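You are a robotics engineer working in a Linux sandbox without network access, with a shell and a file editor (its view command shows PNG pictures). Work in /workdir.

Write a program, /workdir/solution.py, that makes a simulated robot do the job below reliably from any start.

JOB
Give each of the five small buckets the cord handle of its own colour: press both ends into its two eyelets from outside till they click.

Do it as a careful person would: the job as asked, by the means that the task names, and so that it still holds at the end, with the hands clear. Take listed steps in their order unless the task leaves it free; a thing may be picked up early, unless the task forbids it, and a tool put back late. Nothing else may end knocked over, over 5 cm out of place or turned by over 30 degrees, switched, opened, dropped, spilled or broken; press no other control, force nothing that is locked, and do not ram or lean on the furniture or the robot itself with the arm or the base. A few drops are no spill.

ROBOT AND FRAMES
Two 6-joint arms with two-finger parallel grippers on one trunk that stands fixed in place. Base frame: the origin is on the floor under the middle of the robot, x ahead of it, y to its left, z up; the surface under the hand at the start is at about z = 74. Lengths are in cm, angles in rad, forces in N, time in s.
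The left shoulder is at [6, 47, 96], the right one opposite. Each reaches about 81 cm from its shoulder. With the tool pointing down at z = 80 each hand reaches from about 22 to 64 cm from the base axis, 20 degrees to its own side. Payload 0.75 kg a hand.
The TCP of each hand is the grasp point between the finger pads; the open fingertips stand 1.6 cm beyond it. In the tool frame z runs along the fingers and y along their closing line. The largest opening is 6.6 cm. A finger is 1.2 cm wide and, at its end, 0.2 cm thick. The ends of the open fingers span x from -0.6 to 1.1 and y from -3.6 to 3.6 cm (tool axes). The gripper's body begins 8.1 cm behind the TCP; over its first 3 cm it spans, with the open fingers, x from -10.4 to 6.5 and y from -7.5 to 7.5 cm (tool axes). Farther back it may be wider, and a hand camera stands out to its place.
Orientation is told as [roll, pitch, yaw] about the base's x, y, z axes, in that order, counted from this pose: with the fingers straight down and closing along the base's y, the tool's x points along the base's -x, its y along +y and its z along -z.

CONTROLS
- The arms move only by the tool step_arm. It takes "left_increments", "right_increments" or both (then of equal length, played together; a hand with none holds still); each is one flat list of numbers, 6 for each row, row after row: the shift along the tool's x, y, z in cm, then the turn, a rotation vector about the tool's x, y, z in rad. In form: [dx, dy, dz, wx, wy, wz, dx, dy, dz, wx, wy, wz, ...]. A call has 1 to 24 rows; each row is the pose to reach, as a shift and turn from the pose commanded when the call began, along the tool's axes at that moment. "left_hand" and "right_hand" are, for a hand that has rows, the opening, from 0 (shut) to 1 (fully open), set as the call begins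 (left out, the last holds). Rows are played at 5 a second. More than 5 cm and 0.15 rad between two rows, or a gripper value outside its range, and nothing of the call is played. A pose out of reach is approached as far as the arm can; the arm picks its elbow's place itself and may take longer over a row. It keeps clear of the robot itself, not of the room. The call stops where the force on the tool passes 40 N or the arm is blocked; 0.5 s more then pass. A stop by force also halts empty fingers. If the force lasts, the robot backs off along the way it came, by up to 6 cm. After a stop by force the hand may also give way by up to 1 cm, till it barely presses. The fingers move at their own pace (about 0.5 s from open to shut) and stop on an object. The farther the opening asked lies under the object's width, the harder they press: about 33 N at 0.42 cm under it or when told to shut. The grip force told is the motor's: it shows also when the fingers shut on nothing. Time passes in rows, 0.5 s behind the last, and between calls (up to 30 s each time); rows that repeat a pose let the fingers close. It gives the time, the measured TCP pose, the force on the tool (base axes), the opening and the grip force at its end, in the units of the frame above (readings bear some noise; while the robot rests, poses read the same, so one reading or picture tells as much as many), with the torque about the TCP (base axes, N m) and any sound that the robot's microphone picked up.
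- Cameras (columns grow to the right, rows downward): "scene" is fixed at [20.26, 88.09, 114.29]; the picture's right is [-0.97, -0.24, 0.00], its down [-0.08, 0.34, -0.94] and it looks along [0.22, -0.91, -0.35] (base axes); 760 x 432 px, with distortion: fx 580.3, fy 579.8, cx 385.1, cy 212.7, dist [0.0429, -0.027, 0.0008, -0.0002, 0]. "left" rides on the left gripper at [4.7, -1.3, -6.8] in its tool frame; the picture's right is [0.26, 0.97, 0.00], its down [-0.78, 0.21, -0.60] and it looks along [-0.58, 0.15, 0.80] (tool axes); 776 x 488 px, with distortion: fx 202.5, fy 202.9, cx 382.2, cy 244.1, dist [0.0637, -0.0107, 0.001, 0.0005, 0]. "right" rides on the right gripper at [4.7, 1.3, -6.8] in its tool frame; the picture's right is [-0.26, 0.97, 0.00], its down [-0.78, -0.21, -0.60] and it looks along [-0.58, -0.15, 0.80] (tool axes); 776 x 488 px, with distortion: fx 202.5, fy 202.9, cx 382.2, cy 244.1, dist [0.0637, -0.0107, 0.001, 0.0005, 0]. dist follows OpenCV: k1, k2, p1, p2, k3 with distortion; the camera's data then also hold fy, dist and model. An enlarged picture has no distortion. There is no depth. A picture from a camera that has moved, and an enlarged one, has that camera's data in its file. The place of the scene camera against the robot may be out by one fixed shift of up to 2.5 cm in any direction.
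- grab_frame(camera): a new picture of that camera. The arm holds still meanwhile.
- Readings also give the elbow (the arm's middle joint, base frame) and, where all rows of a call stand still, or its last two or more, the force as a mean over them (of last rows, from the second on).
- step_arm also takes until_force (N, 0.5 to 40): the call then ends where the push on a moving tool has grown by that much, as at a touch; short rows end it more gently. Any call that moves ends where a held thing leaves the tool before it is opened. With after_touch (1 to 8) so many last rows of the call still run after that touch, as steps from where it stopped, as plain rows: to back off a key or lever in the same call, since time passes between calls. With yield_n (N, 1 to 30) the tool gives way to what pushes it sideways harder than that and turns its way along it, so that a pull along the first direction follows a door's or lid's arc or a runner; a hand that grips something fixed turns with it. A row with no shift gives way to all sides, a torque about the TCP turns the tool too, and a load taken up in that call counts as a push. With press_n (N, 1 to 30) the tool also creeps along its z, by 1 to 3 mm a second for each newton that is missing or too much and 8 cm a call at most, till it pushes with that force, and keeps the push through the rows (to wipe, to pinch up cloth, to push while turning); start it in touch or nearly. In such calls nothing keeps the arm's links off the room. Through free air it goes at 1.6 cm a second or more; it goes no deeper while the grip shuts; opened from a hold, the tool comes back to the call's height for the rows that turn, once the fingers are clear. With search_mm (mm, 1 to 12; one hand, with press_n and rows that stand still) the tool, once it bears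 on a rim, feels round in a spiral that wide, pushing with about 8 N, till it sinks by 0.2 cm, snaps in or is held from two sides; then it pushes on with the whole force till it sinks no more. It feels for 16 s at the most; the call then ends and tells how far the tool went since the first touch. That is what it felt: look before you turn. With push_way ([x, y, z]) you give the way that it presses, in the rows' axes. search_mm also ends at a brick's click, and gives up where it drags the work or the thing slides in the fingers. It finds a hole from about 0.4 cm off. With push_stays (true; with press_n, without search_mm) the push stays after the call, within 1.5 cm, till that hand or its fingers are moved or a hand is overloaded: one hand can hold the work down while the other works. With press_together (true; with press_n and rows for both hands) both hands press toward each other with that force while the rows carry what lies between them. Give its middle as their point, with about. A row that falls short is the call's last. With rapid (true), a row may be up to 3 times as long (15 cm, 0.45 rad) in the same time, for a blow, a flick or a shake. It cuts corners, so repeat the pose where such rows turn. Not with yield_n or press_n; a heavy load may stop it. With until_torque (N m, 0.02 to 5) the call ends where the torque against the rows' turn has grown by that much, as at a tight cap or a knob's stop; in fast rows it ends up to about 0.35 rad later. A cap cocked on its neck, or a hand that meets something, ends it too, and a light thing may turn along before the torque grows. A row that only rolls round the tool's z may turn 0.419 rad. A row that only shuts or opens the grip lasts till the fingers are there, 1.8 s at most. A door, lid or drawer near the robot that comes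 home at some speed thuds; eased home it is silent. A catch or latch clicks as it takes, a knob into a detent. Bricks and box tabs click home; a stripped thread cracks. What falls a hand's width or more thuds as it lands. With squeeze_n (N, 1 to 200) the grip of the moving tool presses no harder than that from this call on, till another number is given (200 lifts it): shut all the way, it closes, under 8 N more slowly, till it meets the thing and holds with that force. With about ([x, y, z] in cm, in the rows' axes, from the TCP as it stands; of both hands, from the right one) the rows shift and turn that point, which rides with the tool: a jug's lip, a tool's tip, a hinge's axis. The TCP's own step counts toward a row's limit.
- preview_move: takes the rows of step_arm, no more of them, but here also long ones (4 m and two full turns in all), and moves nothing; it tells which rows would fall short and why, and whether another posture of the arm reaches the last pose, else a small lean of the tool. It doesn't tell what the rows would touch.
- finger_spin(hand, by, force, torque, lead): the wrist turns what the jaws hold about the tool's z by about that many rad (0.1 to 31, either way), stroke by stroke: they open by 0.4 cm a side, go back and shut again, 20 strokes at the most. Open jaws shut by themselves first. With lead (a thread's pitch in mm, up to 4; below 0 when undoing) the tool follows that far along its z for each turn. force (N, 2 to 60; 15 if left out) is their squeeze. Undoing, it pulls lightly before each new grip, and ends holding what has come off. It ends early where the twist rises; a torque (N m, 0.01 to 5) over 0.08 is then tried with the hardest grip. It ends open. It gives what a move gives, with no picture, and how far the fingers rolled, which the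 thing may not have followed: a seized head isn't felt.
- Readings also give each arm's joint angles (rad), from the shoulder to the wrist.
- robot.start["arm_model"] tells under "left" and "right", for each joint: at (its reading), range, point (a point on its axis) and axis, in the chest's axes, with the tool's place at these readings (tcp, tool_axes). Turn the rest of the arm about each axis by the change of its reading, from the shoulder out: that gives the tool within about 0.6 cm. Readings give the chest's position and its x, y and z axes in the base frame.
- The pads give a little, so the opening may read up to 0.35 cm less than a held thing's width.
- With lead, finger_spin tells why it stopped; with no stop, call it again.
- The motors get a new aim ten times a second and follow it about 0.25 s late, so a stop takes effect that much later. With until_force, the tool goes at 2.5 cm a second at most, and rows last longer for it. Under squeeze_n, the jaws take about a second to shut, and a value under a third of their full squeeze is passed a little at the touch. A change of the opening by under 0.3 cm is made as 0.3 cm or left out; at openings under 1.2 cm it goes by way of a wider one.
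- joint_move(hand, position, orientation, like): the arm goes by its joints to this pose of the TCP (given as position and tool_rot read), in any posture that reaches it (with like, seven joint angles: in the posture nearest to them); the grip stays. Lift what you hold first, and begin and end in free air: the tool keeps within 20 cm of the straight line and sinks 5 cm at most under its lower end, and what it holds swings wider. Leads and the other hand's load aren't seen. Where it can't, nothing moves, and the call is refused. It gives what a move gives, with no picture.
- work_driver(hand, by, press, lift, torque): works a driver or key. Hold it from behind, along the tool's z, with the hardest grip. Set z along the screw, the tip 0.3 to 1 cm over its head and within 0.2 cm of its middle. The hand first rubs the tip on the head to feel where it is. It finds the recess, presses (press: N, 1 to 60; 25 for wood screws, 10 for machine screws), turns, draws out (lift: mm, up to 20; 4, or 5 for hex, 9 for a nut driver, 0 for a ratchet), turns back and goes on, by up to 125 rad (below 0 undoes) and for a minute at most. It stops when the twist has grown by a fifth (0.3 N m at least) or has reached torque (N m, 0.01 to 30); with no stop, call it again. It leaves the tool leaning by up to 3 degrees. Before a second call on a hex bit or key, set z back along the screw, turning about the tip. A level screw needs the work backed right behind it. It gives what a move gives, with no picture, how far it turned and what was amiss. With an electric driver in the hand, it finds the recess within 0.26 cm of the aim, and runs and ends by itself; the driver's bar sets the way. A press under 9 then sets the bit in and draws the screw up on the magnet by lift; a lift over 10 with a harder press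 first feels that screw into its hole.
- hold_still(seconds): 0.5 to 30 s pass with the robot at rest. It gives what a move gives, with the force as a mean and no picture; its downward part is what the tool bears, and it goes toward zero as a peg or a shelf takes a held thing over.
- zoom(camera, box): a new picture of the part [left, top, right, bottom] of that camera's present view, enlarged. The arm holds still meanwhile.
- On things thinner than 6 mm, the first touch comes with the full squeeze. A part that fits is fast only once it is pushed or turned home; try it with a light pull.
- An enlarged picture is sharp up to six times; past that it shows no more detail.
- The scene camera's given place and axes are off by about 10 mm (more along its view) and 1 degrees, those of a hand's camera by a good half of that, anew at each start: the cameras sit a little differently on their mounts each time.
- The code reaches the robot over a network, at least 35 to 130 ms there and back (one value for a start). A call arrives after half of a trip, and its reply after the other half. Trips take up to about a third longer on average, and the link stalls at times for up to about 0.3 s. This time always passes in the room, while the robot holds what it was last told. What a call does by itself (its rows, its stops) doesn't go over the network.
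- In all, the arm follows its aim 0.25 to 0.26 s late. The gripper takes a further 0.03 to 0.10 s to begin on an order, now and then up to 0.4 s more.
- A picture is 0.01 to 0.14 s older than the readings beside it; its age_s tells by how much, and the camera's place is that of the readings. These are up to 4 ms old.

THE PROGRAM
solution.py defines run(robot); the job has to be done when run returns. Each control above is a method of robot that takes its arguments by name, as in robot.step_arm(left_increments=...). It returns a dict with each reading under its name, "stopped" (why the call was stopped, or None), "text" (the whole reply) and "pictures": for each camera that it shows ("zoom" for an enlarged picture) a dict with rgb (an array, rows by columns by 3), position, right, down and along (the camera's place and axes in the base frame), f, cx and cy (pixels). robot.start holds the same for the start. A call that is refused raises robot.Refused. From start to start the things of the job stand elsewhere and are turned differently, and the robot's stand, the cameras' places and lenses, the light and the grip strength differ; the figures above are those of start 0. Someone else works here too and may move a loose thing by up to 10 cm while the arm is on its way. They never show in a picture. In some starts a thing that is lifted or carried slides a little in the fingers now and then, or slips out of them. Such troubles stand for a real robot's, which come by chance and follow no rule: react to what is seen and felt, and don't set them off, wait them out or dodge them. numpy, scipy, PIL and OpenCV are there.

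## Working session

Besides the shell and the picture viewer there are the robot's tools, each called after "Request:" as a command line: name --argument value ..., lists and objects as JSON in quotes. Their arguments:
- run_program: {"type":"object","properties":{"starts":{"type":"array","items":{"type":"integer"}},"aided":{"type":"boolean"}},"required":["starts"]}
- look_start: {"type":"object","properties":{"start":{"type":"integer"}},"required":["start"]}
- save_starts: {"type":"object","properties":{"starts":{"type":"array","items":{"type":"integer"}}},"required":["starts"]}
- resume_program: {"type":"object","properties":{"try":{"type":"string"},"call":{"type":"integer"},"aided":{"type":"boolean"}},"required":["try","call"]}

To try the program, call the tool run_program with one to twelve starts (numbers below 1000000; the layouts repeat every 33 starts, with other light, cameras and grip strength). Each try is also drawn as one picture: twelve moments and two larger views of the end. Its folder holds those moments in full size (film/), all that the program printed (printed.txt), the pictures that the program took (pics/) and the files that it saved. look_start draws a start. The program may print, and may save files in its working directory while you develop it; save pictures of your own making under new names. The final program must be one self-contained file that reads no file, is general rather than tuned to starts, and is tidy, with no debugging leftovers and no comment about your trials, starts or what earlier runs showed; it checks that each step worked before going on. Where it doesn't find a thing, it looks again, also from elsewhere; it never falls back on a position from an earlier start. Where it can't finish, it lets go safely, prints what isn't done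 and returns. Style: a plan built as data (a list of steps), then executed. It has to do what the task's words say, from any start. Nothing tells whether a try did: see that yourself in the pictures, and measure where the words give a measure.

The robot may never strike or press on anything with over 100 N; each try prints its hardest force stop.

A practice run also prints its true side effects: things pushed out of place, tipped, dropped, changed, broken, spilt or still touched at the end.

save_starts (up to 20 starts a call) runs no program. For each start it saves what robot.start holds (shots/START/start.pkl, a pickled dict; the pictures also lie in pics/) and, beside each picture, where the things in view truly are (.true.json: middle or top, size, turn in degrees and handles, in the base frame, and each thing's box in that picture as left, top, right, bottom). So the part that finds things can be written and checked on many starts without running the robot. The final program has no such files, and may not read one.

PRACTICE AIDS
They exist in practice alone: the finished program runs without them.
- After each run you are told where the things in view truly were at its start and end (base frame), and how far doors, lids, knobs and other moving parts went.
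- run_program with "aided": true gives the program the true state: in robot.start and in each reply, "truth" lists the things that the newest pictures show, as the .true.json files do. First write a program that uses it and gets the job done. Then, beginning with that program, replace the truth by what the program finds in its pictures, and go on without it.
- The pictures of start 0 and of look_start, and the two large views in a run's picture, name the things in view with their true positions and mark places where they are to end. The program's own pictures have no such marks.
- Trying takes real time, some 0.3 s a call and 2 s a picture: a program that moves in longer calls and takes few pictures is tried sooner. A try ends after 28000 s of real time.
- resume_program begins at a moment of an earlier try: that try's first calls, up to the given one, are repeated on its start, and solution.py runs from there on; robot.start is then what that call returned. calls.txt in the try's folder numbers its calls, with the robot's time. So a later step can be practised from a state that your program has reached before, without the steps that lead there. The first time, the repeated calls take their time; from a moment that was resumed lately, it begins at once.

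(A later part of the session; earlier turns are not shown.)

```bash
cd /workdir && cat src/g_job.py
```

```text
HANGING = (35, 17, 128), np.pi / 2, -0.2, -0.8
TAKING = (35, -14, 97), np.pi - 1.65, SLOPE - np.pi / 2, 0.0
ABREAST = (33, 8.5, 106), 0.0, 0.3, -0.3
HANGING_GRASP = GRASP - [0, 0, 0.1]
DROOP = np.array([-0.25, 0.0, 0.18])  # a hand that comes in level ends this much too low and too deep
# A slack is the expected error of a plug along its x, y, z and about its y and z.
LYING_SLACK = (1.2, 1.2, 0.25, 0.06, 0.2)
HANGING_SLACK = (2.0, 2.0, 1.3, 0.12, 0.15)
NEAR_SLACK = (0.45, 0.45, 0.35, 0.06, 0.1)
PRESS_FORCES = [7, 12, 15, 17, 19, 21, 23, 25]
# Other turns of a plug that are worth trying, as rotation vectors.
REVERSED = [(0, 0, np.pi)]
KINKED = np.vstack([lathe([(0, 0.4)], 6), lathe([(0, 0.8)], 10)])


class Plug:
    """A cord end between the fingers, in tool axes."""

    def __init__(self, place, rot):
        self.place, self.rot = place * [1, 0, 1], axes_along(rot[:, 0] * [1, 0, 1], -UP)
        self.seated = False

    @property
    def tip(self):
        return self.place + PIN_LENGTH * self.rot[:, 0]

    @property
    def slope(self):
        return float(np.arcsin(self.rot[2, 0]))

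    @property
    def fault(self):
        """Over 1 if the plug sits too ill in the fingers to be pressed home."""
        x, _, z = self.place - self.rot[:, 0]
        return max(abs(x + 0.15) / 0.42, (z - 1.0) / 0.4, (1.0 - z) / 0.8, abs(self.slope - SLOPE) / 0.18)


def locate_plug(arm, colour, place, axes, slack, turns=(), sure=1.0, least=0.45):
    """The pose of a loose plug that is expected at a place, give or take some slack; unless that fit is sure, other turns are tried."""
    middle = place - axes[:, 0]
    view = arm.peer(middle, 3.0 + 4 * slack[0])
    fits = [fit_plug(view, place, axes, slack, colour)]
    for guess in arm.rig.paced(axes @ turn(rotvec) for rotvec in turns if fits[0][2] < sure):
        fits.append(fit_plug(view, middle + guess[:, 0], guess, slack, colour))
    place, axes, score = max(fits, key=lambda fit: fit[2])
    note("plug", round(score, 2), len(fits), place, axes[:, 0], "in hand", (place - arm.pose[0]) @ arm.pose[1], axes[:, 0] @ arm.pose[1])
    if score < least:
        raise Trouble(f"the {colour} cord's end is not where it was")
    return np.maximum(place, [-np.inf, -np.inf, TABLE_Z + 0.1]), axes


def measure_plug(arm):
    """Looks how the plug sits in the fingers now; it may have slid or pivoted."""
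    plug = arm.plug
    view = arm.view_from(arm.enlarged(arm.at(plug.place + [0.4, 0, 0]), 4.2), np.zeros(3), np.eye(3), [-arm.sign])
    place, rot, score = fit_plug(view, plug.place, plug.rot, (0.08, 0.04, 0.08, 0.05, 0.04))
    for slope in (-0.5, -0.25, 0.0, 0.2, 0.45) if score < 0.58 else ():
        axes = held_axes(slope)
        fit = fit_plug(view, np.array([0, 0, 1.1]) + 1.1 * axes[:, 0], axes, (0.3, 0.04, 0.25, 0.12, 0.04))
        if fit[2] - 0.06 > score:
            place, rot, score = fit[0], fit[1], fit[2] - 0.06
    plug.place, plug.rot = place, rot
    note("held", arm.side, arm.plug.place, arm.plug.rot[:, 0], round(score, 2), "fault", round(arm.plug.fault, 2))


def shut_on_plug(arm, place, axes):
    at, rot = arm.pose
    arm.grip(0)
    note("shut", arm.width, arm.read("gripper_force"))
    if 0.9 < arm.width < 1.35:
        arm.plug = Plug((place - at) @ rot, rot.T @ axes)
        measure_plug(arm)
    if not arm.plug or arm.plug.fault > 2.5:
        let_go(arm)
        raise Trouble("the fingers did not get the plug properly")


def let_go(arm):
    arm.plug = None
    arm.grip(PLUG_OPENING)


def check_grips(rig):
    for arm in rig.holders():
        if arm.width < 0.75:
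            raise Trouble(f"the plug has left the {arm.side} hand")


def pick_cord(scene, bucket):
    """Takes up the cord by one end: a loose one from the table, or the one that sits in the bucket already."""
    rig = scene.rig
    if bucket.seated == 2 or rig.holders():
        return
    plan = plan_pick(scene, bucket)
    note("pick plan", plan and (round(plan[0], 1), plan[1].side, plan[2][0], plan[3:]))
    if not plan:
        raise Trouble(f"the {bucket.colour} bucket or a free end of its cord was not found")
    _, arm, end, pitch, roll = plan
    place, axes = end
    bucket.tried.append(place)
    arm.other.park()
    at, rot = plug_grasp(place, axes, pitch, roll)
    arm.travel([*at[:2], CLEAR_Z], rot, PLUG_OPENING)
    scene.map_buckets([arm.view(arm.picture())])
    for stage, (slack, turns, opening) in enumerate([(LYING_SLACK, REVERSED, None), (NEAR_SLACK, (), None), (NEAR_SLACK, (), 2.2)]):
        at, rot = plug_grasp(place, axes, pitch, roll)
        if hand_gap(scene, arm, at, rot, but=bucket if bucket.seated else None) < -0.4:
            raise Trouble(f"there is no room for the hand at the {bucket.colour} cord's end")
        arm.go(at - (1.8, 1.8, 0.8 * abs(roll) - 0.03)[stage] * rot[:, 2] + (3.2, 0, 0)[stage] * UP, rot, opening, pace=2.5)
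        place, axes = locate_plug(arm, bucket.colour, place, axes, slack, turns)
        if not stage:
            bucket.close_seen.append((place, axes))
            if axes[:, 0] @ end[1][:, 0] < 0:
                raise Trouble(f"the {bucket.colour} cord's end points the other way")
            pitch, roll = (plan_grasp(scene, bucket, (place, axes), arm) or plan)[-2:]
    for _ in range(2):
        error = (place - arm.at(GRASP)) @ arm.pose[1] * [1, 1, arm.read("contact_force")[2] < 6]
        if (np.abs(error) < [0.2, 0.4, 0.25]).all():
            break
        rig.nudge({arm: (GRASP, arm.at(GRASP + error))})
        place, axes = locate_plug(arm, bucket.colour, place, axes, NEAR_SLACK)
    arm.unload()
    shut_on_plug(arm, place, axes)
    arm.plug.seated = bool(bucket.seated)
    arm.rise(CLEAR_Z, pace=1.5)
    check_grips(rig)
    bucket.taken, bucket.ends, bucket.close_seen, bucket.tried, bucket.cord = True, [], [], [], np.zeros((0, 3))
    arm.park()
    check_grips(rig)


def sight_bucket(scene, bucket, arm):
    """Takes a close look at a bucket for its place and, while its eyelets are empty, for its turn."""
    options = []
    for angle, pitch in product(np.arange(16) * np.pi / 8, (0.15, 0.4)):
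        rot = facing(angle + np.pi, pitch)
        place = bucket.place + 10 * heading(angle) + 11 * UP - rot @ (arm.mount[0] * [0, -1, 0])
        options.append((0.3 * arm.strain(place, rot) + crowding(hand_gap(scene, arm, place, rot), 6, 3), angle, place, rot))
    looked = []
    for _ in range(3):
        choice = cheapest((cost + 4 * np.sin(angle - bucket.angle) ** 2 + sum(12 * np.cos(angle - old) ** 4 for old in looked), angle, *pose)
                          for cost, angle, *pose in options)
        if not choice:
            break
        looked.append(choice[1])
        arm.travel(*choice[2:], Arm.WIDE)
        view = arm.peer(bucket.place, 20)
        rim = locate_rim(view, bucket.place, 3.5)
        if not rim or scene.buckets[wall_colours(view, rim[0]).argmax()] is not bucket:
            continue
        score, _, axes = find_eyelet(view, *rim)
        note("sight", bucket.colour, *rim, "eye", round(score, 2), axes is not None and round(bearing(axes[:, 0]), 2))
        bucket.stands_at(rim[0])
        if bucket.seated:
            return
        if score > 0.6:
            bucket.angle = bearing(axes[:, 0])
            return
    raise Trouble(f"the {bucket.colour} bucket is not where it was")


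def carry(bucket, arm, grasp, way):
    """Takes a bucket by its wall and carries it just above the table."""
    offset, side, pitch = grasp
    place, rot = wall_grasp(bucket.place, bucket.angle + offset, side, pitch)
    arm.travel(place - 4 * rot[:, 2], rot, WALL_OPENING)
    rim = locate_rim(arm.view(arm.picture()), bucket.place, 1.8)
    if not rim:
        raise Trouble(f"the {bucket.colour} bucket is not where it was")
    centre = rim[0]
    arm.go(*wall_grasp(centre, bucket.angle + offset, side, pitch), pace=1.0)
    arm.grip(0)
    note("shut", arm.width)
    if not 0.04 < arm.width < 0.45:
        raise Trouble(f"the fingers did not get the {bucket.colour} bucket's wall")
    (place, rot), angle, turned = arm.pose, bucket.angle, bucket.turned
    arm.load = place[2]
    arm.go(place + 3 * UP, rot, pace=1.0)
    for goal, swing in way:
        if arm.width < 0.04:
            raise Trouble(f"the {bucket.colour} bucket has slipped from the fingers")
        spin = turn(swing * UP)
        arm.go(np.r_[goal[:2], centre[2] + 3] + spin @ (place - centre), spin @ rot, pace=1.8)
        bucket.stands_at(goal)
        bucket.angle, bucket.turned = angle + swing, turned + swing
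    set_down(arm)


def set_down(arm):
    """Lowers a carried bucket to the height at which it was taken, and lets go."""
    (place, rot), level, arm.load = arm.pose, arm.load, None
    if arm.width > 0.04:
        arm.go([*place[:2], level + 0.1], rot, pace=0.6)
    arm.grip(WALL_OPENING)
    arm.go(arm.at([0, 0, -4]), rot, pace=1.5)


def bring_bucket(scene, bucket):
    """The free hand stands the bucket where both hands can get at its eyelets, while the other holds the cord up."""
    rig = scene.rig
    if bucket.seated or stands_ready(scene, bucket):
        return
    for arm in rig.free_arms():
        if np.linalg.norm((bucket.place - arm.shoulder)[:2]) > 71 or bucket.troubles > 1 and arm.sign * bucket.place[1] < 0:
            take_hanging_end(scene, arm, bucket.colour)
    if not rig.free_arms():
        leave_end_hanging(rig.left if bucket.place[1] > 0 else rig.right)
    arm = rig.free_arms()[0]
    scene.look_again(MIDDLE_VIEWS)
    sight_bucket(scene, bucket, arm)
    bucket.home = bucket.home or (bucket.place, bucket.angle)
    spot = plan_work_spot(scene, bucket)
    note("spot", spot)
    if not spot:
        raise Trouble(f"there is no room to work on the {bucket.colour} bucket")
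    _, goal, angle, bucket.roll = spot
    swing = (angle - bucket.angle) % np.pi
    plan = plan_carry(scene, bucket, [arm], goal, {swing: 0.5 * swing, swing - np.pi: 0.5 * (np.pi - swing)})
    note("carry plan", plan and (plan[0], plan[2:]))
    if not plan:
        raise Trouble(f"the {bucket.colour} bucket cannot be brought")
    carry(bucket, *plan[1:])
    sight_bucket(scene, bucket, arm)
    bucket.allowance = press_cost(scene, bucket, goal, angle, bucket.roll) + 6
    if not stands_ready(scene, bucket):
        raise Trouble(f"the {bucket.colour} bucket does not stand as it should")


def hold_abreast(rig):
    """Brings both hands, with the cord between them, side by side over the table."""
    low = {arm: arm.raised(CLEAR_Z + 6) for arm in rig.arms if arm.pose[0][2] < CLEAR_Z}
    if low:
        rig.drive(low, pace=2.0)
    rig.go({arm: arm.mirrored(ABREAST) for arm in rig.arms}, pace=2.5)


def leave_end_hanging(arm):
    """Takes one hand's end of the cord to where it would hang, and lets go of it."""
    place, rot = arm.mirrored(TAKING)
    hold_abreast(arm.rig)
    arm.rig.go({arm: (place - rot @ GRASP + 1.5 * UP, rot), arm.other: arm.other.mirrored(HANGING)}, pace=2.5)
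    let_go(arm)
    arm.go(place - 10 * rot[:, 2], rot, Arm.WIDE, pace=2.0)


def wait_till_still(arm, place):
    """Waits till two pictures in a row show the cord that hangs about a place at rest."""
    patch = place + plan_grid((-8, -5), (8, 5), 0.05, 0)[..., [0, 2, 1]]

    def look(pause):
        arm.rig.wait(pause)
        view = arm.peer(place, 14)
        return blur(sample(view.rgb, view.pixels(patch)), 2)

    for _ in range(10):
        changed = np.abs(look(3.0) - look(0.5)).max(2) > 35
        note("swing", round(changed.mean(), 4))
        if changed.mean() < 0.006:
            return


def take_hanging_end(scene, arm, colour):
    """One hand holds the cord up high, and this one takes the plug that dangles from it."""
    rig = scene.rig
    place, level = arm.mirrored(TAKING)
    arm.rise(place[2] + 1)
    rig.go({arm: (place - 10 * level[:, 2], level), arm.other: arm.other.mirrored(HANGING)}, pace=3.0)
    arm.grip(Arm.WIDE)
    wait_till_still(arm, place)
    check_grips(rig)
    plumb = axes_along(-UP, level[:, 2])
    try:
        place, axes = locate_plug(arm, colour, place, plumb, HANGING_SLACK, least=0.62)
    except Trouble:  # it swings after all, or it hangs crooked
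        wait_till_still(arm, place)
        place, axes = locate_plug(arm, colour, place, plumb, HANGING_SLACK, KINKED, 0.6, least=0.5)
    for back in (3.5, 0.0):
        grasp = plan_hanging_grasp(scene, arm, place, axes, level[:, 2])
        if not grasp:
            raise Trouble(f"the {colour} cord's end hangs too crooked to be taken")
        arm.go(place - grasp[1] @ (HANGING_GRASP + DROOP + [0, 0, back]), grasp[1], 3.4, least=5)
        place, axes = locate_plug(arm, colour, place, axes, np.multiply(NEAR_SLACK, 1 + back / 4), 0.7 * KINKED[:6], 0.55)
    for _ in range(3):
        if (np.abs((place - arm.at(HANGING_GRASP)) @ arm.pose[1]) < [0.16, 0.4, 0.2]).all():
            break
        rig.nudge({arm: (HANGING_GRASP, place)})
        place, axes = locate_plug(arm, colour, place, axes, NEAR_SLACK)
    shut_on_plug(arm, place, axes)
    hold_abreast(rig)
    check_grips(rig)


def take_both_ends(scene, bucket):
    """Gets a plug into each hand, and takes anew one that sits badly."""
    rig = scene.rig
    if bucket.seated == 2:
        return
    for allowed in (0.7, 0.9, 1.1, 1.3):
        for arm in rig.free_arms():
            take_hanging_end(scene, arm, bucket.colour)
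        for arm in rig.arms:
            measure_plug(arm)
        worst = max(rig.loose_holders(), key=lambda arm: arm.plug.fault)
        if worst.plug.fault < allowed:
            return
        leave_end_hanging(worst)
    raise Trouble("the plugs keep sitting badly in the fingers")


def eyelet_view(arm, place, span):
    view = arm.peer(place, span)
    at, rot = arm.pose
    view.hide(at + (arm.plug.place + 1.06 * lathe(PLUG_BODY + PLUG_BARB, 12) @ arm.plug.rot.T) @ rot.T)
    return view


def sight_eyelets(arms, eyes, search, least=0.35):
    """Renews the pose of the open eyelet that each hand expects. Returns the hands that see none."""
    blind = []
    for arm in arms:
        view = eyelet_view(arm, eyes[arm][0], 3.0 + 1.8 * search)
        slack = (0.3 * min(search, 2) + 0.05,) * 3 + (0.05 if search > 2 else 0.003, 0.02 + 0.06 * search)
        place, axes, edges = fit_eyelet(view, *eyes[arm], search, slack)
        note("eyelet", arm.side, place, axes[:, 0], edges, round(eyelet_score(view, place[None], axes)[0], 2), "rel", (place - arm.at(arm.plug.tip)) @ axes)
        if edges >= 15 and eyelet_score(view, place[None], axes)[0] > least:
            too_near = 0.02 * max(np.linalg.norm(place - view.place) - 12, 0)
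            eyes[arm] = place + too_near * unit(place - view.place), axes_along(axes[:, 0])
        else:
            blind.append(arm)
    return blind


def pin_pose(arm, eye, roll, offset=(0, 0, 0)):
    """The tool's pose with its pin in line with an eyelet, at some offset in the eyelet's axes."""
    place, axes = eye
    rot = plug_grasp(place, -axes, np.clip(arm.plug.slope, 0.0, 0.45), roll)[1]
< truncated lines 339-357 >
...ms)
        bucket.stands_at((left + right) / 2)
        bucket.angle = bearing(left_axes[:, 0] - right_axes[:, 0])
        if not stands_ready(scene, bucket):
            raise Trouble(f"the {bucket.colour} bucket has slid from its place")


def find_eyelets(scene, bucket, eyes):
    """Each hand looks for its eyelet over the edge of its fingers; the one tells where the other must be."""
    blind = arms = scene.rig.loose_holders()
    for height, search in ((8.0, 2.4), (11.0, 4.0)):
        if blind:
            come_round(arms, eyes, bucket.roll, 7.0, height)
            blind = sight_eyelets(blind, eyes, search, 0.5)
        if len(blind) == 1 and len(arms) == 2:
            place, axes = eyes[blind[0].other]
            eyes[blind[0]] = place - 2 * EYE_OUT * axes[:, 0], axes * [-1, -1, 1]
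        follow_bucket(scene, bucket, eyes)
    if blind:
        bucket.allowance = None
        raise Trouble(f"an eyelet of the {bucket.colour} bucket was not found")
    come_round(arms, eyes, bucket.roll, 6.5, 1.5)


def before(eye, gap):
    """The place to aim a pin at; it is a hair above the eyelet's middle, as the hand sinks when it pushes."""
    return eye[0] + eye[1] @ [gap, 0, 0.04]


def pin_offset(arm, eye, gap=0.0, aside=0.0):
    return (arm.at(arm.plug.tip + aside * arm.peep) - before(eye, gap)) @ eye[1]


def line_up(scene, bucket, eyes):
    """Brings the loose pins to where they go in straight while the shoulders rest. Returns the hands that see no eyelet from there."""
    arms, goals = scene.rig.loose_holders(), {}
    for _ in range(2):
        for arm in arms:
            place, rot = pin_pose(arm, eyes[arm], bucket.roll)
            goals[arm] = arm.shifted(arm.reach(place, rot), arm.plug.tip, 1.4 * eyes[arm][1][:, 0] - rot @ arm.peep, Arm.WITHOUT_SHOULDER)
        scene.rig.drive(goals, pace=1.0, least=5)
        blind = sight_eyelets(arms, eyes, 1.2, 0.58)
        follow_bucket(scene, bucket, eyes)
        if blind or all(np.linalg.norm(pin_offset(arm, eyes[arm], 1.4, 1)) < 0.5 for arm in arms):
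            break
    return blind


def aim_pins(rig, eyes):
    """Brings each loose pin close before its hole, with a last look on the way."""
    arms = rig.loose_holders()
    for arm in arms:
        measure_plug(arm)
        if arm.plug.fault > 1.2:
            raise Trouble(f"the plug has shifted in the {arm.side} hand")
    for gap, aside in [(1.1, 1), (0.85, 1), (0.45, 0)] + [(0.25 if len(arms) == 2 else 0.15, 0)] * 5:
        astray = [arm for arm in arms if (np.abs(pin_offset(arm, eyes[arm], gap, aside)) > [0.1, 0.07, 0.07]).any()]
        if astray:
            rig.nudge({arm: (arm.plug.tip + aside * arm.peep, before(eyes[arm], gap)) for arm in astray})
        if gap == 0.85:
            sight_eyelets(arms, eyes, 0.3)


def enter_holes(rig, eyes):
    """Sets the loose pins in; two go in at one stroke, or they would fling the light bucket aside.

    Tells by how much each pin misses, as far as the cameras can see it.
    """
    arms, routes, misses = rig.loose_holders(), {}, []
    was = [pin_offset(arm, eyes[arm]) for arm in arms]  # DEV
    for arm in arms:
        way = arm.shifted(arm.joints, arm.plug.tip, before(eyes[arm], -0.35) - arm.at(arm.plug.tip), Arm.WITHOUT_SHOULDER) - arm.joints
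        start = arm.joints + arm.trim + arm.lead(arm.joints, 0.8 * np.tanh(way / 0.003))
        routes[arm] = [arm.chain(start + part * way)[:2] for part in ((1.8, 1, 1) if len(arms) == 2 else (0.2, 0.5, 0.8, 1.2))]
    rig.play(routes)
    for arm in arms:
        tip = arm.at(arm.plug.tip)
        distance, score, shown = find_washer(eyelet_view(arm, tip, 4.0), tip, eyes[arm][1], 1.3)
        if score > 8 or shown > 14:
            misses.append(distance if score > 8 else np.inf)
    note("ENTER", len(arms) - 1, [round(min(float(miss), 1.4), 2) for miss in misses], was, [pin_offset(arm, eyes[arm]) for arm in arms])
    return misses


def spread(rig, eyes):
    """How far the two pins together stand before their eyelets; it is negative once they are in."""
    return sum(pin_offset(arm, eyes[arm])[0] for arm in rig.arms)


def squeeze(rig, eyes, forces, enough):
    """Presses the plugs toward each other with growing force till that is enough, then eases off."""
    base = {arm: arm.inverse(*arm.aim) for arm in rig.arms}
    lean = {arm: -arm.GIVE * (eyes[arm][1][:, 0] @ arm.jacobian(arm.joints, arm.plug.tip)[:3]) for arm in rig.arms}
    for step, force in zip(np.diff([0, *forces]), forces):
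        rig.play({arm: arm.route(base[arm] + force * lean[arm], max(3, step // 2)) for arm in rig.arms})
        note("squeeze", force, [(pin_offset(arm, eyes[arm]).round(2), (arm.read("contact_force") @ eyes[arm][1]).round()) for arm in rig.arms])
        if enough() or spread(rig, eyes) < -2.2:
            break
    rig.play({arm: arm.route(base[arm] + 5 * lean[arm], 4) for arm in rig.arms})


def back_off(rig, eyes, distance):
    """Draws the loose plugs back by this much in all. Tells how far they gave."""
    arms, was = rig.loose_holders(), spread(rig, eyes)
    rig.nudge({arm: (arm.plug.tip, arm.at(arm.plug.tip) + eyes[arm][1] @ [distance / len(arms), 0, 0.05]) for arm in arms}, rows=5)
    note("BACK", distance, round(was, 2), round(spread(rig, eyes) - was, 2))
    return spread(rig, eyes) - was


def tell_seated(scene, bucket, eyes):
    """Finds out which one of the two plugs has gone home: it has an eyelet round it, while the other faces an open one."""
    def ringed(arm):
        face = arm.at(arm.plug.place)
        _, score, shown = find_washer(eyelet_view(arm, face, 4.0), face, eyes[arm][1], 0.3)
        return score - 0.5 * shown

    likely, bucket.seated = max(scene.rig.arms, key=ringed), 1
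    for fast in (likely, likely.other, likely):
        fast.plug.seated, fast.other.plug.seated, bucket.angle = True, False, bearing(eyes[fast][1][:, 0])
        note("FAST", fast.side)
        if not line_up(scene, bucket, eyes):
            break
    eyes[fast] = fast.at(fast.plug.place), eyes[fast][1]


def press_once(scene, bucket, eyes):
    """One go at the holes. Plugs count as home when they have clicked, stayed in under a light pull and been pressed tight again."""
    rig = scene.rig
    arms, rig.clicks = rig.loose_holders(), 0
    misses = enter_holes(rig, eyes)
    beside = [miss for miss in misses if miss > 0.19]
    if rig.clicks or not beside or len(beside) < len(misses) and beside[0] < 0.7:
        squeeze(rig, eyes, PRESS_FORCES[:5 + bucket.squeezes], lambda: rig.clicks >= max(len(arms) - len(beside), 1))
        bucket.squeezes += bool(misses and not rig.clicks)
        note("RESULT", bucket.colour, rig.clicks)
    tight = spread(rig, eyes)
    if rig.clicks >= len(arms) and back_off(rig, eyes, 0.7) < 0.42:
        squeeze(rig, eyes, PRESS_FORCES[3:], lambda: spread(rig, eyes) < tight + 0.04)
        note("HOME", round(tight, 2), round(spread(rig, eyes) - tight, 2), rig.clicks, [(arm.read("contact_force") @ eyes[arm][1]).round() for arm in rig.arms])
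        bucket.seated = 2
    elif rig.clicks:
        back_off(rig, eyes, 1.6)
        for arm in arms:
            eyes[arm] = arm.at(arm.plug.tip) - 1.4 * eyes[arm][1][:, 0], eyes[arm][1]
        if len(arms) == 2:
            tell_seated(scene, bucket, eyes)
    else:
        back_off(rig, eyes, 1.6 * len(arms))


def press_ends_in(scene, bucket):
    """Presses the plugs into the eyelets from outside; each hand holds the bucket against the other's push."""
    rig = scene.rig
    if bucket.seated == 2:
        return
    loose = rig.loose_holders()[0]
    spot = bucket.seated and plan_work_spot(scene, bucket, [loose.sign * WORK_ROLL])
    if spot:
        bucket.place, bucket.angle, bucket.roll = spot[1], spot[2] - np.pi * (loose is rig.left), spot[3]
    eyes = {arm: bucket.eyelet([0, arm.sign, 0]) for arm in rig.arms}
    come_round(rig.arms, eyes, bucket.roll, 6.0, 15.0)
    if bucket.seated:
        come_round(rig.arms, eyes, bucket.roll, 7.0, 8.0)
    for attempt in range(10):
        if not attempt or line_up(scene, bucket, eyes):
            find_eyelets(scene, bucket, eyes)
            line_up(scene, bucket, eyes)
        aim_pins(rig, eyes)
        press_once(scene, bucket, eyes)
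        if bucket.seated == 2:
            return
        check_grips(rig)
    raise Trouble(f"the {bucket.colour} cord's pins keep missing the holes")


def release_ends(scene, bucket):
    """Opens the fingers and draws the hands away from the plugs."""
    rig = scene.rig
    arms = rig.holders()
    for arm in arms:
        arm.plug = None
    if arms:
        rig.play({arm: [arm.aim] * 4 for arm in arms}, PLUG_OPENING)
        rig.go({arm: (arm.at([1.0, 0, -5]), arm.pose[1]) for arm in arms}, pace=1.5)
        rig.go({arm: (arm.at([6.0, 0, -7]), arm.pose[1]) for arm in arms})


def move_to_rest(scene, bucket):
    """Carries a bucket as near to its home as the cords that still lie about allow."""
    spot = plan_rest_spot(scene, bucket)
    swing = (bucket.home[1] - bucket.angle) % np.pi if bucket.home else 0.0
    swings = {way + extra: 8 * abs(extra) + abs(wrap(bucket.turned + way)) for way in (swing, swing - np.pi) for extra in (0, -0.4, 0.4)}
    plan = spot and plan_carry(scene, bucket, scene.rig.arms, spot[1], swings)
    note("back plan", spot and bucket.home and spot[1] - bucket.home[0], plan and (plan[0], plan[1].side, plan[2:]))
    if plan:
        plan[1].other.park()
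        sight_bucket(scene, bucket, plan[1])
        bucket.home = bucket.home or (bucket.place, bucket.angle)
        plan = plan_carry(scene, bucket, [plan[1]], spot[1], swings)
    if not plan:
        raise Trouble(f"the {bucket.colour} bucket cannot be put aside")
    carry(bucket, *plan[1:])
    sight_bucket(scene, bucket, plan[1])


def make_room(scene, bucket):
    """Moves a bucket aside if it keeps the hands from both ends of this one's cord."""
    plan = plan_pick(scene, bucket)
    if not bucket.ends or plan and plan[0] < 30:
        return
    near = [other for other in scene.standing() if min(np.linalg.norm(other.place - place) for place, _ in bucket.ends) < 22]
    spots = {other: plan_rest_spot(scene, other) for other in near}
    choice = cheapest((spot[0], other) for other, spot in spots.items() if spot)
    note("room", plan and plan[0], pick_costs(scene), {other.colour: spot for other, spot in spots.items()})
    if choice and choice[0] < pick_costs(scene) - 5:
        move_to_rest(scene, choice[1])


def put_back(scene, bucket):
    """Returns a bucket that was moved to where it stood, turned as it was."""
    if bucket.home and (np.linalg.norm(bucket.place - bucket.home[0]) > 4.2 or abs(np.sin(bucket.angle - bucket.home[1])) > 0.45):
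        scene.look_again(CORD_VIEWS)
        move_to_rest(scene, bucket)


def lay_down(scene, bucket):
    """Lowers what the hands hold to a free part of the table, and lets go."""
    rig = scene.rig
    if len(rig.holders()) == 2:
        leave_end_hanging(rig.loose_holders()[0])
    for arm in rig.holders():
        arm.other.park()
        arm.park()
        places = plan_grid((scene.near + 6, 8), (42, 36), 1.0, RIM_Z).reshape(-1, 3) * [1, arm.sign, 1]
        centre = places[standing_costs(scene, bucket if arm.plug.seated else None, places).argmin()]
        rot = facing(-arm.sign * np.pi / 2, SLOPE)
        if arm.plug.seated:
            bucket.place, bucket.angle = centre, arm.sign * np.pi / 2
        for aside, height in ((7.3, 22), (7.3, 0.2)) if arm.plug.seated else ((0, 22), (5, -8)):
            arm.go(centre + [0, arm.sign * aside, height], rot, pace=2.0)
    release_ends(scene, bucket)


def recover(scene, bucket):
    """Brings the hands into a known state after a trouble, and looks at the table again."""
    rig = scene.rig
    rig.wait(0.5)
    for arm in rig.arms:
        if arm.load is not None:
            set_down(arm)
        if arm.width < (0.75 if arm.plug else 2.0):
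            let_go(arm)
    if bucket.seated == 2 or bucket.seated and rig.holders() == rig.loose_holders():
        release_ends(scene, bucket)
    if len(rig.holders()) == 2:
        hold_abreast(rig)
    else:
        bucket.taken = bool(rig.holders() or bucket.seated)
        for arm in rig.free_arms() + rig.holders():
            arm.park()
        scene.look_again(varied(BUCKET_VIEWS + CORD_VIEWS + (SIDE_VIEWS if bucket.troubles > 1 else []), bucket.troubles))


STEPS = [make_room, pick_cord, bring_bucket, take_both_ends, press_ends_in, release_ends, put_back]
MOST_TROUBLES = 9


def make_plan(scene):
    """All steps for each bucket, beginning with the cords that are easiest to get at; buckets that stood aside go home last."""
    def difficulty(bucket):
        plan = plan_pick(scene, bucket)
        return plan[0] + 0.2 * abs(plan[2][0][1]) if plan else np.inf

    buckets = sorted(scene.buckets, key=difficulty)
    return [(step, bucket) for bucket in buckets for step in STEPS] + [(put_back, bucket) for bucket in buckets]


def mend_plan(scene, plan, bucket):
    """The plan after a trouble: this bucket's steps again, at once or after the others', or none if it is given up."""
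    others = [entry for entry in plan if entry[1] is not bucket]
    again = [(step, bucket) for step in STEPS]
    if bucket.troubles > MOST_TROUBLES + 2:
        return [] if scene.rig.holders() else others
    if bucket.troubles > MOST_TROUBLES:
        return [(step, bucket) for step in (recover, lay_down, put_back)] + others
    if scene.rig.holders() and not bucket.seated and bucket.troubles % 4 == 0:
        return [(step, bucket) for step in (recover, lay_down, recover)] + again + others
    if scene.rig.holders() or bucket.troubles % 2:
        return [(recover, bucket)] + again + others
    return [(recover, bucket)] + others + again


def execute(scene, plan):
    while plan:
        step, bucket = plan.pop(0)
        checkpoint(scene, bucket.colour + "_" + step.__name__, [(step, bucket)] + plan)
        try:
            step(scene, bucket)
        except scene.rig.mishaps as trouble:
            note("TROUBLE", bucket.colour, step.__name__, repr(trouble))
            print(f"Setback with the {bucket.colour} handle in {step.__name__}: {trouble}")
            bucket.troubles += 1
            plan = mend_plan(scene, plan, bucket)


def wind_up(scene):
    """Lets go, takes both hands clear and tells what is not done."""
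    for arm in scene.rig.arms:
        with suppress(*scene.rig.mishaps):
            if arm.plug or arm.load:
                let_go(arm)
            arm.park()
    for bucket in scene.buckets:
        if bucket.seated < 2:
            print(f"Not done: the {bucket.colour} bucket's handle has {bucket.seated} of its 2 ends in.")


def run(robot):
    cv2.setNumThreads(1)
    scene = Scene(Rig(robot))
    for attempt in range(3):
        with suppress(*scene.rig.mishaps):
            scene.survey(attempt)
            execute(scene, make_plan(scene))
            break
    wind_up(scene)
```

```bash
cd /workdir && grep -nE "TROUBLE|END|blocked|RESULT|HOME" runs/046_start234/log.txt | cut -c1-200; ls runs/046_start234; cat dev/harness.py | head -60
```

```text
253:[213] RESULT green 0
280:[228] TROUBLE green press_ends_in Trouble('the plug has shifted in the right hand')
357:[284] RESULT green 1
391:[312] RESULT green 1
395:[315] HOME -1.47 -0.02 1 [([ 3., -2.,  1.]), ([ 4., -1., -0.])]
475:[392] TROUBLE black take_both_ends Trouble('a move was cut short: stopped in row 5 (left hand): the arm was blocked; the commanded pose is now the measured one')
496:[415] TROUBLE black take_both_ends Trouble('a move was cut short: stopped in row 5 (left hand): the arm was blocked; the commanded pose is now the measured one')
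606:[504] RESULT black 2
611:[507] HOME -1.41 0.02 2 [([ 1.,  1., -1.]), ([ 1.,  2., -1.])]
715:[609] TROUBLE purple take_both_ends Trouble('a move was cut short: stopped in row 4 (left hand): the arm was blocked; the commanded pose is now the measured one')
742:[639] TROUBLE purple take_both_ends Trouble('the fingers did not get the plug properly')
934:[779] RESULT purple 2
939:[782] HOME -1.3 -0.02 2 [([ 0., -1.,  1.]), ([ 4., -2., -0.])]
1043:[886] TROUBLE orange take_both_ends Trouble('the fingers did not get the plug properly')
1311:[1065] RESULT orange 2
1316:[1068] HOME -1.31 -0.01 2 [([-1., -1., -1.]), ([ 3.,  0., -0.])]
1479:[1198] RESULT yellow 2
1484:[1201] HOME -1.33 -0.03 2 [([ 1., -1.,  1.]), ([ 1.,  2., -1.])]
1491:    execute(scene,plan); wind_up(scene); note('END',[(b.colour,b.seated,b.troubles) for b in scene.buckets]); checkpoint(scene,'end')
1068_orange_release_ends.state
1071_orange_put_back.state
1098_yellow_make_room.state
1098_yellow_pick_cord.state
110_green_press_ends_in.state
1113_yellow_bring_bucket.state
1131_yellow_take_both_ends.state
1149_yellow_press_ends_in.state
1201_yellow_release_ends.state
228_green_recover.state
231_green_bring_bucket.state
231_green_make_room.state
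231_green_pick_cord.state
231_green_take_both_ends.state
253_green_press_ends_in.state
315_green_release_ends.state
318_green_put_back.state
345_black_make_room.state
345_black_pick_cord.state
360_black_bring_bucket.state
378_black_take_both_ends.state
392_black_recover.state
403_black_bring_bucket.state
403_black_make_room.state
403_black_pick_cord.state
403_black_take_both_ends.state
40_green_make_room.state
40_green_pick_cord.state
415_black_recover.state
436_black_bring_bucket.state
436_black_make_room.state
436_black_pick_cord.state
436_black_take_both_ends.state
453_black_press_ends_in.state
507_black_release_ends.state
510_black_put_back.state
537_purple_make_room.state
537_purple_pick_cord.state
54_green_bring_bucket.state
553_purple_bring_bucket.state
571_purple_take_both_ends.state
609_purple_recover.state
621_purple_bring_bucket.state
621_purple_make_room.state
621_purple_pick_cord.state
621_purple_take_both_ends.state
639_purple_recover.state
660_purple_bring_bucket.state
660_purple_make_room.state
660_purple_pick_cord.state
660_purple_take_both_ends.state
681_purple_press_ends_in.state
72_green_take_both_ends.state
782_purple_release_ends.state
785_purple_put_back.state
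811_orange_make_room.state
811_orange_pick_cord.state
829_orange_bring_bucket.state
866_orange_take_both_ends.state
886_orange_recover.state
897_orange_bring_bucket.state
897_orange_make_room.state
897_orange_pick_cord.state
897_orange_take_both_ends.state
913_orange_press_ends_in.state
calls.txt
film
film.png
log.pkl
log.txt
pics
printed.txt
solution.py

# ---- development harness (not part of the final program) ----
import pickle as _pk, os as _os, traceback as _tb, time as _tm
np.set_printoptions(suppress=True, linewidth=200, precision=3)
_log = []
_logf = [None]; _base = [0]
def note(*a):
    if _logf[0] is None: _logf[0] = open('log.txt', 'w')
    print(f'[{len(_log) + _base[0]}]', ' '.join(map(str, a)).replace('array', '').replace('np.float64', ''), file=_logf[0], flush=True)
class _Spy:
    def __init__(s, robot):
        s._r = robot; s.start = robot.start; s.Refused = robot.Refused
    def __getattr__(s, name):
        f = getattr(s._r, name)
        def call(**k):
            if len(_log) > globals().get('_CAP', 1200): raise RuntimeError('dev cap')
            r = f(**k)
            e = {a: b for a, b in r.items() if a != 'pictures'}
            e['call'] = name; e['args'] = k
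            for c, p in r.get('pictures', {}).items():
                e['pic'] = {a: b for a, b in p.items() if a != 'rgb'}
                e['npic'] = sum('pic' in x for x in _log)
            _log.append(e)
            return r
        return call
def run(robot):
    try:
        _main(_Spy(robot))
    except Exception:
        note(_tb.format_exc()); print(_tb.format_exc()[-600:])
    finally:
        _pk.dump(dict(start={a: b for a, b in robot.start.items() if a != 'pictures'}, log=_log, base=_base[0]), open('log.pkl', 'wb'))
class _P(_pk.Pickler):
    def persistent_id(s, o):
        if isinstance(o, _Spy): return 'robot'
        if isinstance(o, type) and globals().get(o.__name__) is o and o.__module__ == Rig.__module__: return o.__name__
def checkpoint(scene, name, plan=None):
    if plan: scene.plan = [(f.__name__, b) for f, b in plan]
    rig = scene.rig; rig.reading = {k: v for k, v in rig.reading.items() if k != 'pictures'}
    for a in rig.arms: a.lens.image = a.lens.hidden = None
    _P(open(f'{len(_log) + _base[0]}_{name}.state', 'wb')).dump(scene); note('STATE', name, 'cpu', round(_tm.process_time()), 't', rig.reading['time_s'])
def load_state(robot, path):
    class U(_pk.Unpickler):
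        def persistent_load(s, i): return robot if i == 'robot' else globals()[i]
    _base[0] = int(_os.path.basename(path).split('_')[0])
    return U(open(path, 'rb')).load()
```

```bash
cd /workdir && cat src/a_head.py src/b_arm.py
```

```text
from contextlib import suppress
from functools import cached_property
from itertools import product

import cv2
import numpy as np
from scipy import ndimage
from scipy.cluster.hierarchy import fcluster, linkage
from scipy.optimize import least_squares, linear_sum_assignment
from scipy.spatial.distance import cdist
from scipy.spatial.transform import Rotation

UP = np.array([0.0, 0.0, 1.0])
FINGERS_DOWN = np.diag([-1.0, 1.0, -1.0])


def unit(v):
    v = np.asarray(v, float)
    return v / np.maximum(np.sqrt(np.einsum("...i,...i", v, v)), 1e-9)[..., None]


def turn(rotvec):
    return cv2.Rodrigues(np.asarray(rotvec, float))[0]


def turn_of(matrix):
    return Rotation.from_matrix(matrix).as_rotvec()


def wrap(angle):
    return (angle + np.pi) % (2 * np.pi) - np.pi


def heading(angle):
    return np.array([np.cos(angle), np.sin(angle), 0.0])


def bearing(v):
    return float(np.arctan2(v[1], v[0]))


def facing(yaw, pitch=0.0, roll=0.0):
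    """Tool axes with the camera looking along yaw; pitch swings the fingertips that way."""
    return turn([0, 0, yaw]) @ turn([roll, 0, 0]) @ turn([0, -pitch, 0]) @ FINGERS_DOWN



CLEAR_Z, HANGING_Z = 93.0, 121.0
# Fixed poses are the left hand's place, yaw, pitch and roll; the right hand mirrors them.
PARKED = (30, 42, 102), 0.0, 0.0, 0.0
WAITING = (35, 38, 125), np.pi / 2, -0.2, -0.8
# A section of a finger is its z, its least and greatest x, and its thickness.
FINGER_SECTIONS = [(1.6, -0.55, 0.55, 0.25), (0.3, -1.0, 0.8, 0.8), (-1.0, -1.4, 1.05, 1.35), (-2.0, -1.8, 1.4, 2.0),
                   (-3.0, -2.1, 1.7, 2.6), (-4.5, -2.7, 2.1, 3.6), (-6.3, -3.3, 2.3, 4.0)]
HAND_BOXES = [((-3, -7.5, -11), (3, 7.5, -8.1)), ((-10.5, -2.5, -14), (-3, 2.5, -10)), ((3, -3, -12), (7, 3, -6.3)),
              ((-3.5, -0.9, -23), (-2, 0.9, -16))]
PLUG_OPENING, WALL_OPENING = 2.8, 2.8


def hand_points(opening):
    """Points all over the fingers and the gripper's body, in tool axes."""
    fingers = [(x, side * (opening / 2 + thick * share), z) for z, back, front, thick in FINGER_SECTIONS
               for side in (-1, 1) for x, share in ((back, 0.3), (0, 1), (front, 1))]
    return np.vstack([fingers] + [list(product(*(np.linspace(a, b, int((b - a) / 2) + 2) for a, b in zip(*box)))) for box in HAND_BOXES])


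OPEN_HAND, SHUT_HAND = hand_points(PLUG_OPENING), hand_points(1.0)


class Trouble(Exception):
    """A step did not work out."""


class Arm:
    """One arm with its hand camera. Poses are true ones: the readings, corrected by `bias`."""

    JOINTS = [0, 1, 3, 4, 5, 6]
    WITHOUT_SHOULDER, WITHOUT_WRIST = [1, 0, 1, 1, 1, 1], [1, 1, 1, 0, 0, 0]
    WIDE = 6.6
    GIVE = np.array([6.6, 3.0, 2.8, 12.8, 6.1, 15.0]) / 1e5  # rad that each joint yields per N cm
    SAG = np.array([0.0, 3.6, 1.1, 10.0, 6.5, 0.0]) / 1e4  # rad that it sinks per cm of the hand's lever

    def __init__(self, rig, side):
        self.rig, self.side = rig, side
        self.sign = 1 if side == "left" else -1
        model = rig.reading["arm_model"][side]
        at, points = np.array(model["at"])[self.JOINTS], np.array(model["point"])[self.JOINTS]
        links = np.diff(np.vstack([points[[1, 2, 4]], model["tcp"]]), axis=0)
        self.limits = np.array(model["range"])[self.JOINTS]
        self.shoulder = points[1] + rig.reading["chest position"]
        self.lengths = np.linalg.norm(links, axis=1)
        self.crook = np.arctan2(links[0] @ heading(-self.sign * at[0]), links[0, 2]) - at[1]
        self.limits[[2, 4], 0] = self.crook + 0.2, 0.15
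        self.bias = np.zeros(6)
        self.lag, self.trim, self.adrift = np.zeros((2, 6)), np.zeros(6), []
        self.aim = self.chain(self.joints + self.lead(self.joints, 0) * [0, 0.8, 0, 0, 0, 0])[:2]
        picture, (place, rot) = rig.reading["pictures"][side], self.told
        self.mount = (rot.T @ (picture["position"] - place),
                      turn(turn_of(rot.T @ np.array([picture[name] for name in ("right", "down", "along")]).T)))
        self.lens = View(picture, *self.mount)
        self.wood, self.peep, self.plug, self.load, self.other = None, None, None, None, None

    def read(self, name):
        return np.array(self.rig.reading[f"{self.side}_{name}"], float)

    @property
    def width(self):
        return float(self.read("grip_width"))

    @property
    def told(self):
        return self.read("position"), Rotation.from_euler("xyz", self.read("tool_rot")).as_matrix() @ FINGERS_DOWN

    @property
    def joints(self):
        coarse = self.read("joint angles")[self.JOINTS]
        fine = self.inverse(*self.told)
        return coarse if fine is None else fine

    @property
    def pose(self):
        return self.pose_at(self.joints)

    def pose_at(self, joints):
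        return self.chain(joints + self.bias)[:2]

    def chain(self, joints):
        """Place and axes of the tool, and a point on each joint's axis with that axis."""
        spin = -self.sign * UP
        waist = turn(spin * joints[0])
        forearm = waist @ turn([0, joints[1] + joints[2], 0]) @ turn(spin * joints[3])
        rot = forearm @ turn([0, joints[4], 0]) @ turn(spin * joints[5])
        elbow = self.shoulder + waist @ turn([0, joints[1] + self.crook, 0])[:, 2] * self.lengths[0]
        wrist = elbow + forearm[:, 2] * self.lengths[1]
        return (wrist + rot[:, 2] * self.lengths[2], rot, np.array([self.shoulder, self.shoulder, elbow, wrist, wrist, wrist]),
                np.array([spin, waist[:, 1], waist[:, 1], forearm @ spin, forearm[:, 1], rot @ spin]))

    def inverse(self, place, rot):
        upper, lower, hand = self.lengths
        wrist = place - hand * rot[:, 2] - self.shoulder
        span = np.linalg.norm(wrist)
        if not 12 < span < upper + lower:
            return None
        slope = np.arccos(wrist[2] / span)
        first = slope - np.arccos((upper ** 2 + span ** 2 - lower ** 2) / (2 * upper * span)) - self.crook
        second = slope + np.arccos((lower ** 2 + span ** 2 - upper ** 2) / (2 * lower * span))
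        rest = turn([0, -second, 0]) @ turn([0, 0, -bearing(wrist)]) @ rot
        return np.array([-self.sign * bearing(wrist), first, second - first, -self.sign * bearing(rest[:, 2]),
                         np.arccos(np.clip(rest[2, 2], -1, 1)), -self.sign * np.arctan2(rest[2, 1], -rest[2, 0])])

    def posture(self, place, rot):
        """The joint readings that bring the tool to a pose, or None where it is out of reach."""
        joints = self.inverse(np.asarray(place, float), rot)
        return joints - self.bias if joints is not None and self.allows(joints - self.bias) else None

    def reach(self, place, rot):
        joints = self.posture(place, rot)
        if joints is None:
            raise Trouble(f"the {self.side} hand cannot reach {np.round(place, 1)}")
        return joints

    def allows(self, joints):
        return joints is not None and ((joints > self.limits[:, 0] + 0.04) & (joints < self.limits[:, 1] - 0.04)).all()

    def strain(self, place, rot):
        """How ill a pose suits fine work: the arm stretched out, the wrist straight or a joint near its end."""
        joints = self.posture(place, rot)
        if joints is None:
            return np.inf
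        return float(np.sum(np.maximum([(1.25 - joints[2]) / 0.22, (0.65 - joints[4]) / 0.13, (abs(joints[5]) - 2.5) / 0.15], 0) ** 2))

    def jacobian(self, joints, point):
        place, rot, points, axes = self.chain(joints + self.bias)
        return np.vstack([np.cross(axes, place + rot @ point - points).T, axes.T])

    def shifted(self, joints, point, shift, using):
        """Joint readings that shift a point of the tool by means of some joints, turning it as little as these can."""
        for _ in range(12):
            jac = self.jacobian(joints, point) * using
            joints = joints + np.linalg.solve(jac.T @ jac + 0.1 * np.eye(6), jac[:3].T @ shift / 12)
        return joints

    def lead(self, joints, sense):
        """How far the order must lie ahead of each joint, for its load and its friction; sense is the way it turns, -1 to 1."""
        levers = self.jacobian(joints, [0, 0, -12])[2]
        friction = np.array([3, 2 - 0.4 * levers[1], 8, 2, 4.5, 3]) / 1000
        return self.SAG * levers + self.lag[0] + (friction + self.lag[1]) * sense

    def learn(self, order, short, sense):
        """Takes in how far the joints fell short in free air. After a stop, that tells where the order really stands."""
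        if self.adrift:
            self.aim = self.chain(order - self.adrift.pop() * short)[:2]
        else:
            self.lag += 0.06 * np.clip(short, -0.008, 0.008) * [np.abs(sense), sense]

    def route(self, order, count):
        """Poses on the way to some joint angles: a straight line where the arm can follow one, the tool turning as the joints would."""
        start = self.inverse(*self.aim)
        start = self.joints if start is None else start
        parts = np.arange(1, count + 1) / count
        arc = [self.chain(start + part * (order - start))[:2] for part in parts]
        for part in (0.2, 0.4, 0.6, 0.8):
            between = start + part * (order - start)
            joints = self.inverse(self.aim[0] + part * (arc[-1][0] - self.aim[0]), self.chain(between)[1])
            if not self.allows(joints) or np.abs(joints - between).max() > 0.8:
                return arc
        return [(self.aim[0] + part * (arc[-1][0] - self.aim[0]), rot) for part, (_, rot) in zip(parts, arc)]

    def rows_needed(self, order, pace):
        poses = [self.aim] + self.route(order, 12)
        steps = [max(np.linalg.norm(b[0] - a[0]) / pace, np.linalg.norm(turn_of(a[1].T @ b[1])) / 0.13) for a, b in zip(poses, poses[1:])]
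        return max(1, int(np.ceil(12 * max(steps))))

    def go(self, place, rot, opening=None, **options):
        self.rig.go({self: (place, rot)}, opening, **options)

    def raised(self, level):
        """Joint readings with the hand straight above its place, keeping its turn where the arm can."""
        place, rot = self.pose
        goal = self.posture([*place[:2], level], rot)
        if goal is None or goal[2] < 0.6:
            return self.shifted(self.joints, np.zeros(3), (level - place[2]) * UP, self.WITHOUT_WRIST)
        return goal

    def rise(self, level, **options):
        if self.pose[0][2] < level - 1:
            self.rig.drive({self: self.raised(level)}, **options)

    def travel(self, place, rot, opening=None):
        """Goes to a pose by a way that passes over the buckets."""
        self.rise(CLEAR_Z)
        if place[2] < CLEAR_Z - 1:
            self.go([*place[:2], CLEAR_Z], rot, opening)
        self.go(place, rot, opening)

    def park(self):
        place, rot = self.mirrored(WAITING if self.plug else PARKED)
        if np.linalg.norm(self.pose[0] - place) > 3:
            self.rise(HANGING_Z if self.plug else CLEAR_Z, pace=2.5)
            self.go(place, rot, None if self.plug else self.WIDE, pace=3.0 if self.plug else 4.0)

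    def mirrored(self, pose):
        """This arm's version of a fixed pose."""
        place, yaw, pitch, roll = pose
        return np.array(place, float) * [1, self.sign, 1], facing(yaw * self.sign, pitch, roll * self.sign)

    def grip(self, opening):
        self.rig.play({self: [self.aim] * 4}, opening)

    def unload(self):
        """Lifts the hand just enough that it does not bear on the table."""
        push = self.read("contact_force")[2]
        if push > 5:
            self.rig.play({self: [(self.aim[0] + 0.02 * (push - 2) * UP, self.aim[1])] * 2})

    def at(self, point):
        place, rot = self.pose
        return place + rot @ point

    def view(self, picture, joints=None):
        return self.view_from(picture, *(self.pose if joints is None else self.pose_at(joints)))

    def view_from(self, picture, place, rot, fingers=(-1, 1), width=None):
        view = View(picture, place + rot @ self.mount[0], rot @ self.mount[1], self.wood)
        for side, hull in product(fingers, FINGER_HULLS):
            view.hide(place + (hull + [0, (width or self.width) / 2, 0]) * [1, side, 1] @ rot.T)
        return view

    def picture(self):
        return self.rig.robot.grab_frame(camera=self.side)["pictures"][self.side]

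    def enlarged(self, point, span):
        """An enlarged picture that is about `span` cm high at a point."""
        place, rot = self.pose
        self.lens.place, self.lens.axes = place + rot @ self.mount[0], rot @ self.mount[1]
        depth, size = max((point - self.lens.place) @ self.lens.axes[:, 2], 3.0), self.lens.size
        half = np.clip(span * self.lens.focal[0] / depth / size[1], 1 / 5.5, 0.9) * size / 2
        middle = np.clip(self.lens.pixels(point), half, size - half)
        box = [int(round(v)) for v in np.r_[middle - half, middle + half]]
        return self.rig.robot.zoom(camera=self.side, box=box)["pictures"]["zoom"]

    def peer(self, point, span):
        return self.view(self.enlarged(point, span))


class Rig:
    """Both arms. Its moves take a dict from arm to goal, and play the arms together."""

    def __init__(self, robot):
        self.robot, self.reading, self.clicks = robot, robot.start, 0
        self.arms = self.left, self.right = Arm(self, "left"), Arm(self, "right")
        self.left.other, self.right.other = self.right, self.left
        self.mishaps = Trouble, robot.Refused, ValueError  # a fit that has nothing to work on raises the last

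    def free_arms(self):
        return [arm for arm in self.arms if not arm.plug]

    def holders(self):
        return [arm for arm in self.arms if arm.plug]

    def loose_holders(self):
        return [arm for arm in self.holders() if not arm.plug.seated]

    def take(self, reply):
        self.reading = reply
        self.clicks += str(reply.get("heard")).count("snap")
        if reply.get("heard"): note("HEARD", reply["heard"])

    def wait(self, seconds):
        self.take(self.robot.hold_still(seconds=seconds))

    def paced(self, items):
        """The items of a long computation one by one, with a fresh reading of the robot now and then."""
        for count, item in enumerate(items, 1):
            if count % 6 == 0:
                self.wait(0.5)
            yield item

    def play(self, routes, opening=None):
        for first in range(0, max(len(poses) for poses in routes.values()), 24):
            orders = {}
            for arm, poses in routes.items():
                place, rot = arm.aim
                rows = [np.r_[rot.T @ (p - place), turn_of(rot.T @ r)] for p, r in poses[first:first + 24]]
                orders[f"{arm.side}_increments"] = np.ravel(rows).tolist()
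                if opening is not None:
                    orders[f"{arm.side}_hand"] = opening / arm.WIDE
            self.take(self.robot.step_arm(**orders))
            for arm, poses in routes.items():
                arm.aim = poses[first:first + 24][-1]
            if "out of reach" in self.reading["text"]: note("REACH", [l for l in self.reading["text"].split("\n") if "out of reach" in l])
            if self.reading["stopped"] or "out of reach" in self.reading["text"]:
                for arm in self.arms if self.reading["stopped"] else routes:
                    arm.aim, arm.adrift = arm.told, [0.3, 0.5, 1.0]
                raise Trouble(f"a move was cut short: {self.reading['stopped'] or 'out of reach'}")

    def drive(self, goals, opening=None, pace=4.0, least=3):
        """Goes to the given joint readings, leading each joint by the lag that it has shown."""
        senses = {arm: np.tanh((goal - arm.joints) / 0.003) for arm, goal in goals.items()}
        orders = {arm: goal + arm.lead(goal, senses[arm]) for arm, goal in goals.items()}
        count = max(least, *(arm.rows_needed(order, pace) for arm, order in orders.items()))
        routes = {arm: arm.route(order, count) for arm, order in orders.items()}
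        for arm, route in routes.items():
            lowest = [place[2] + (OPEN_HAND @ rot[2]).min() for place, rot in [arm.aim] + route]
            if min(lowest) < min(lowest[0], lowest[-1], RIM_Z + 3) - 1.5:
                raise Trouble(f"the {arm.side} hand would sweep through the buckets")
        self.play(routes, opening)
        for arm, goal in goals.items():
            arm.trim = np.zeros(6)
            if np.linalg.norm(arm.read("contact_force")) < 8:
                arm.learn(orders[arm], goal - arm.joints, senses[arm])
            note("  to", arm.side, arm.pose_at(goal)[0].round(1), "err", (arm.pose[0] - arm.pose_at(goal)[0]).round(2), "F", arm.read("contact_force"), "w", arm.width)

    def go(self, poses, opening=None, **options):
        self.drive({arm: arm.reach(*pose) for arm, pose in poses.items()}, opening, **options)

    def ease(self, orders, rows=3):
        """A small move. The wrists roll slightly to and fro meanwhile, which makes the joints follow closely."""
        routes = {}
        for arm, order in orders.items():
            start = arm.inverse(*arm.aim)
            poses = [arm.chain(start + min(1, row / rows) * (order - start))[:2] for row in range(1, rows + 3)]
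            routes[arm] = [(place, rot @ turn([0, 0, 0.03 * (-1) ** row])) for row, (place, rot) in enumerate(poses[:-1])] + poses[-1:]
        self.play(routes)

    def nudge(self, targets, rows=3):
        """Brings a point of each tool to a near place, sparing the shoulder, whose friction is the largest."""
        goals = {arm: arm.shifted(arm.joints, point, place - arm.at(point), arm.WITHOUT_SHOULDER) for arm, (point, place) in targets.items()}
        self.ease({arm: goal + arm.trim + arm.lead(goal, 0.45 * np.tanh((goal - arm.joints) / 0.003)) for arm, goal in goals.items()}, rows)
        for arm, goal in goals.items():
            arm.trim += 0.7 * np.clip(goal - arm.joints, -0.012, 0.012)
            note("  to", arm.side, "nudge err", (arm.at(targets[arm][0]) - targets[arm][1]).round(2), "F", arm.read("contact_force"), "trim", (1000 * arm.trim).round())
```

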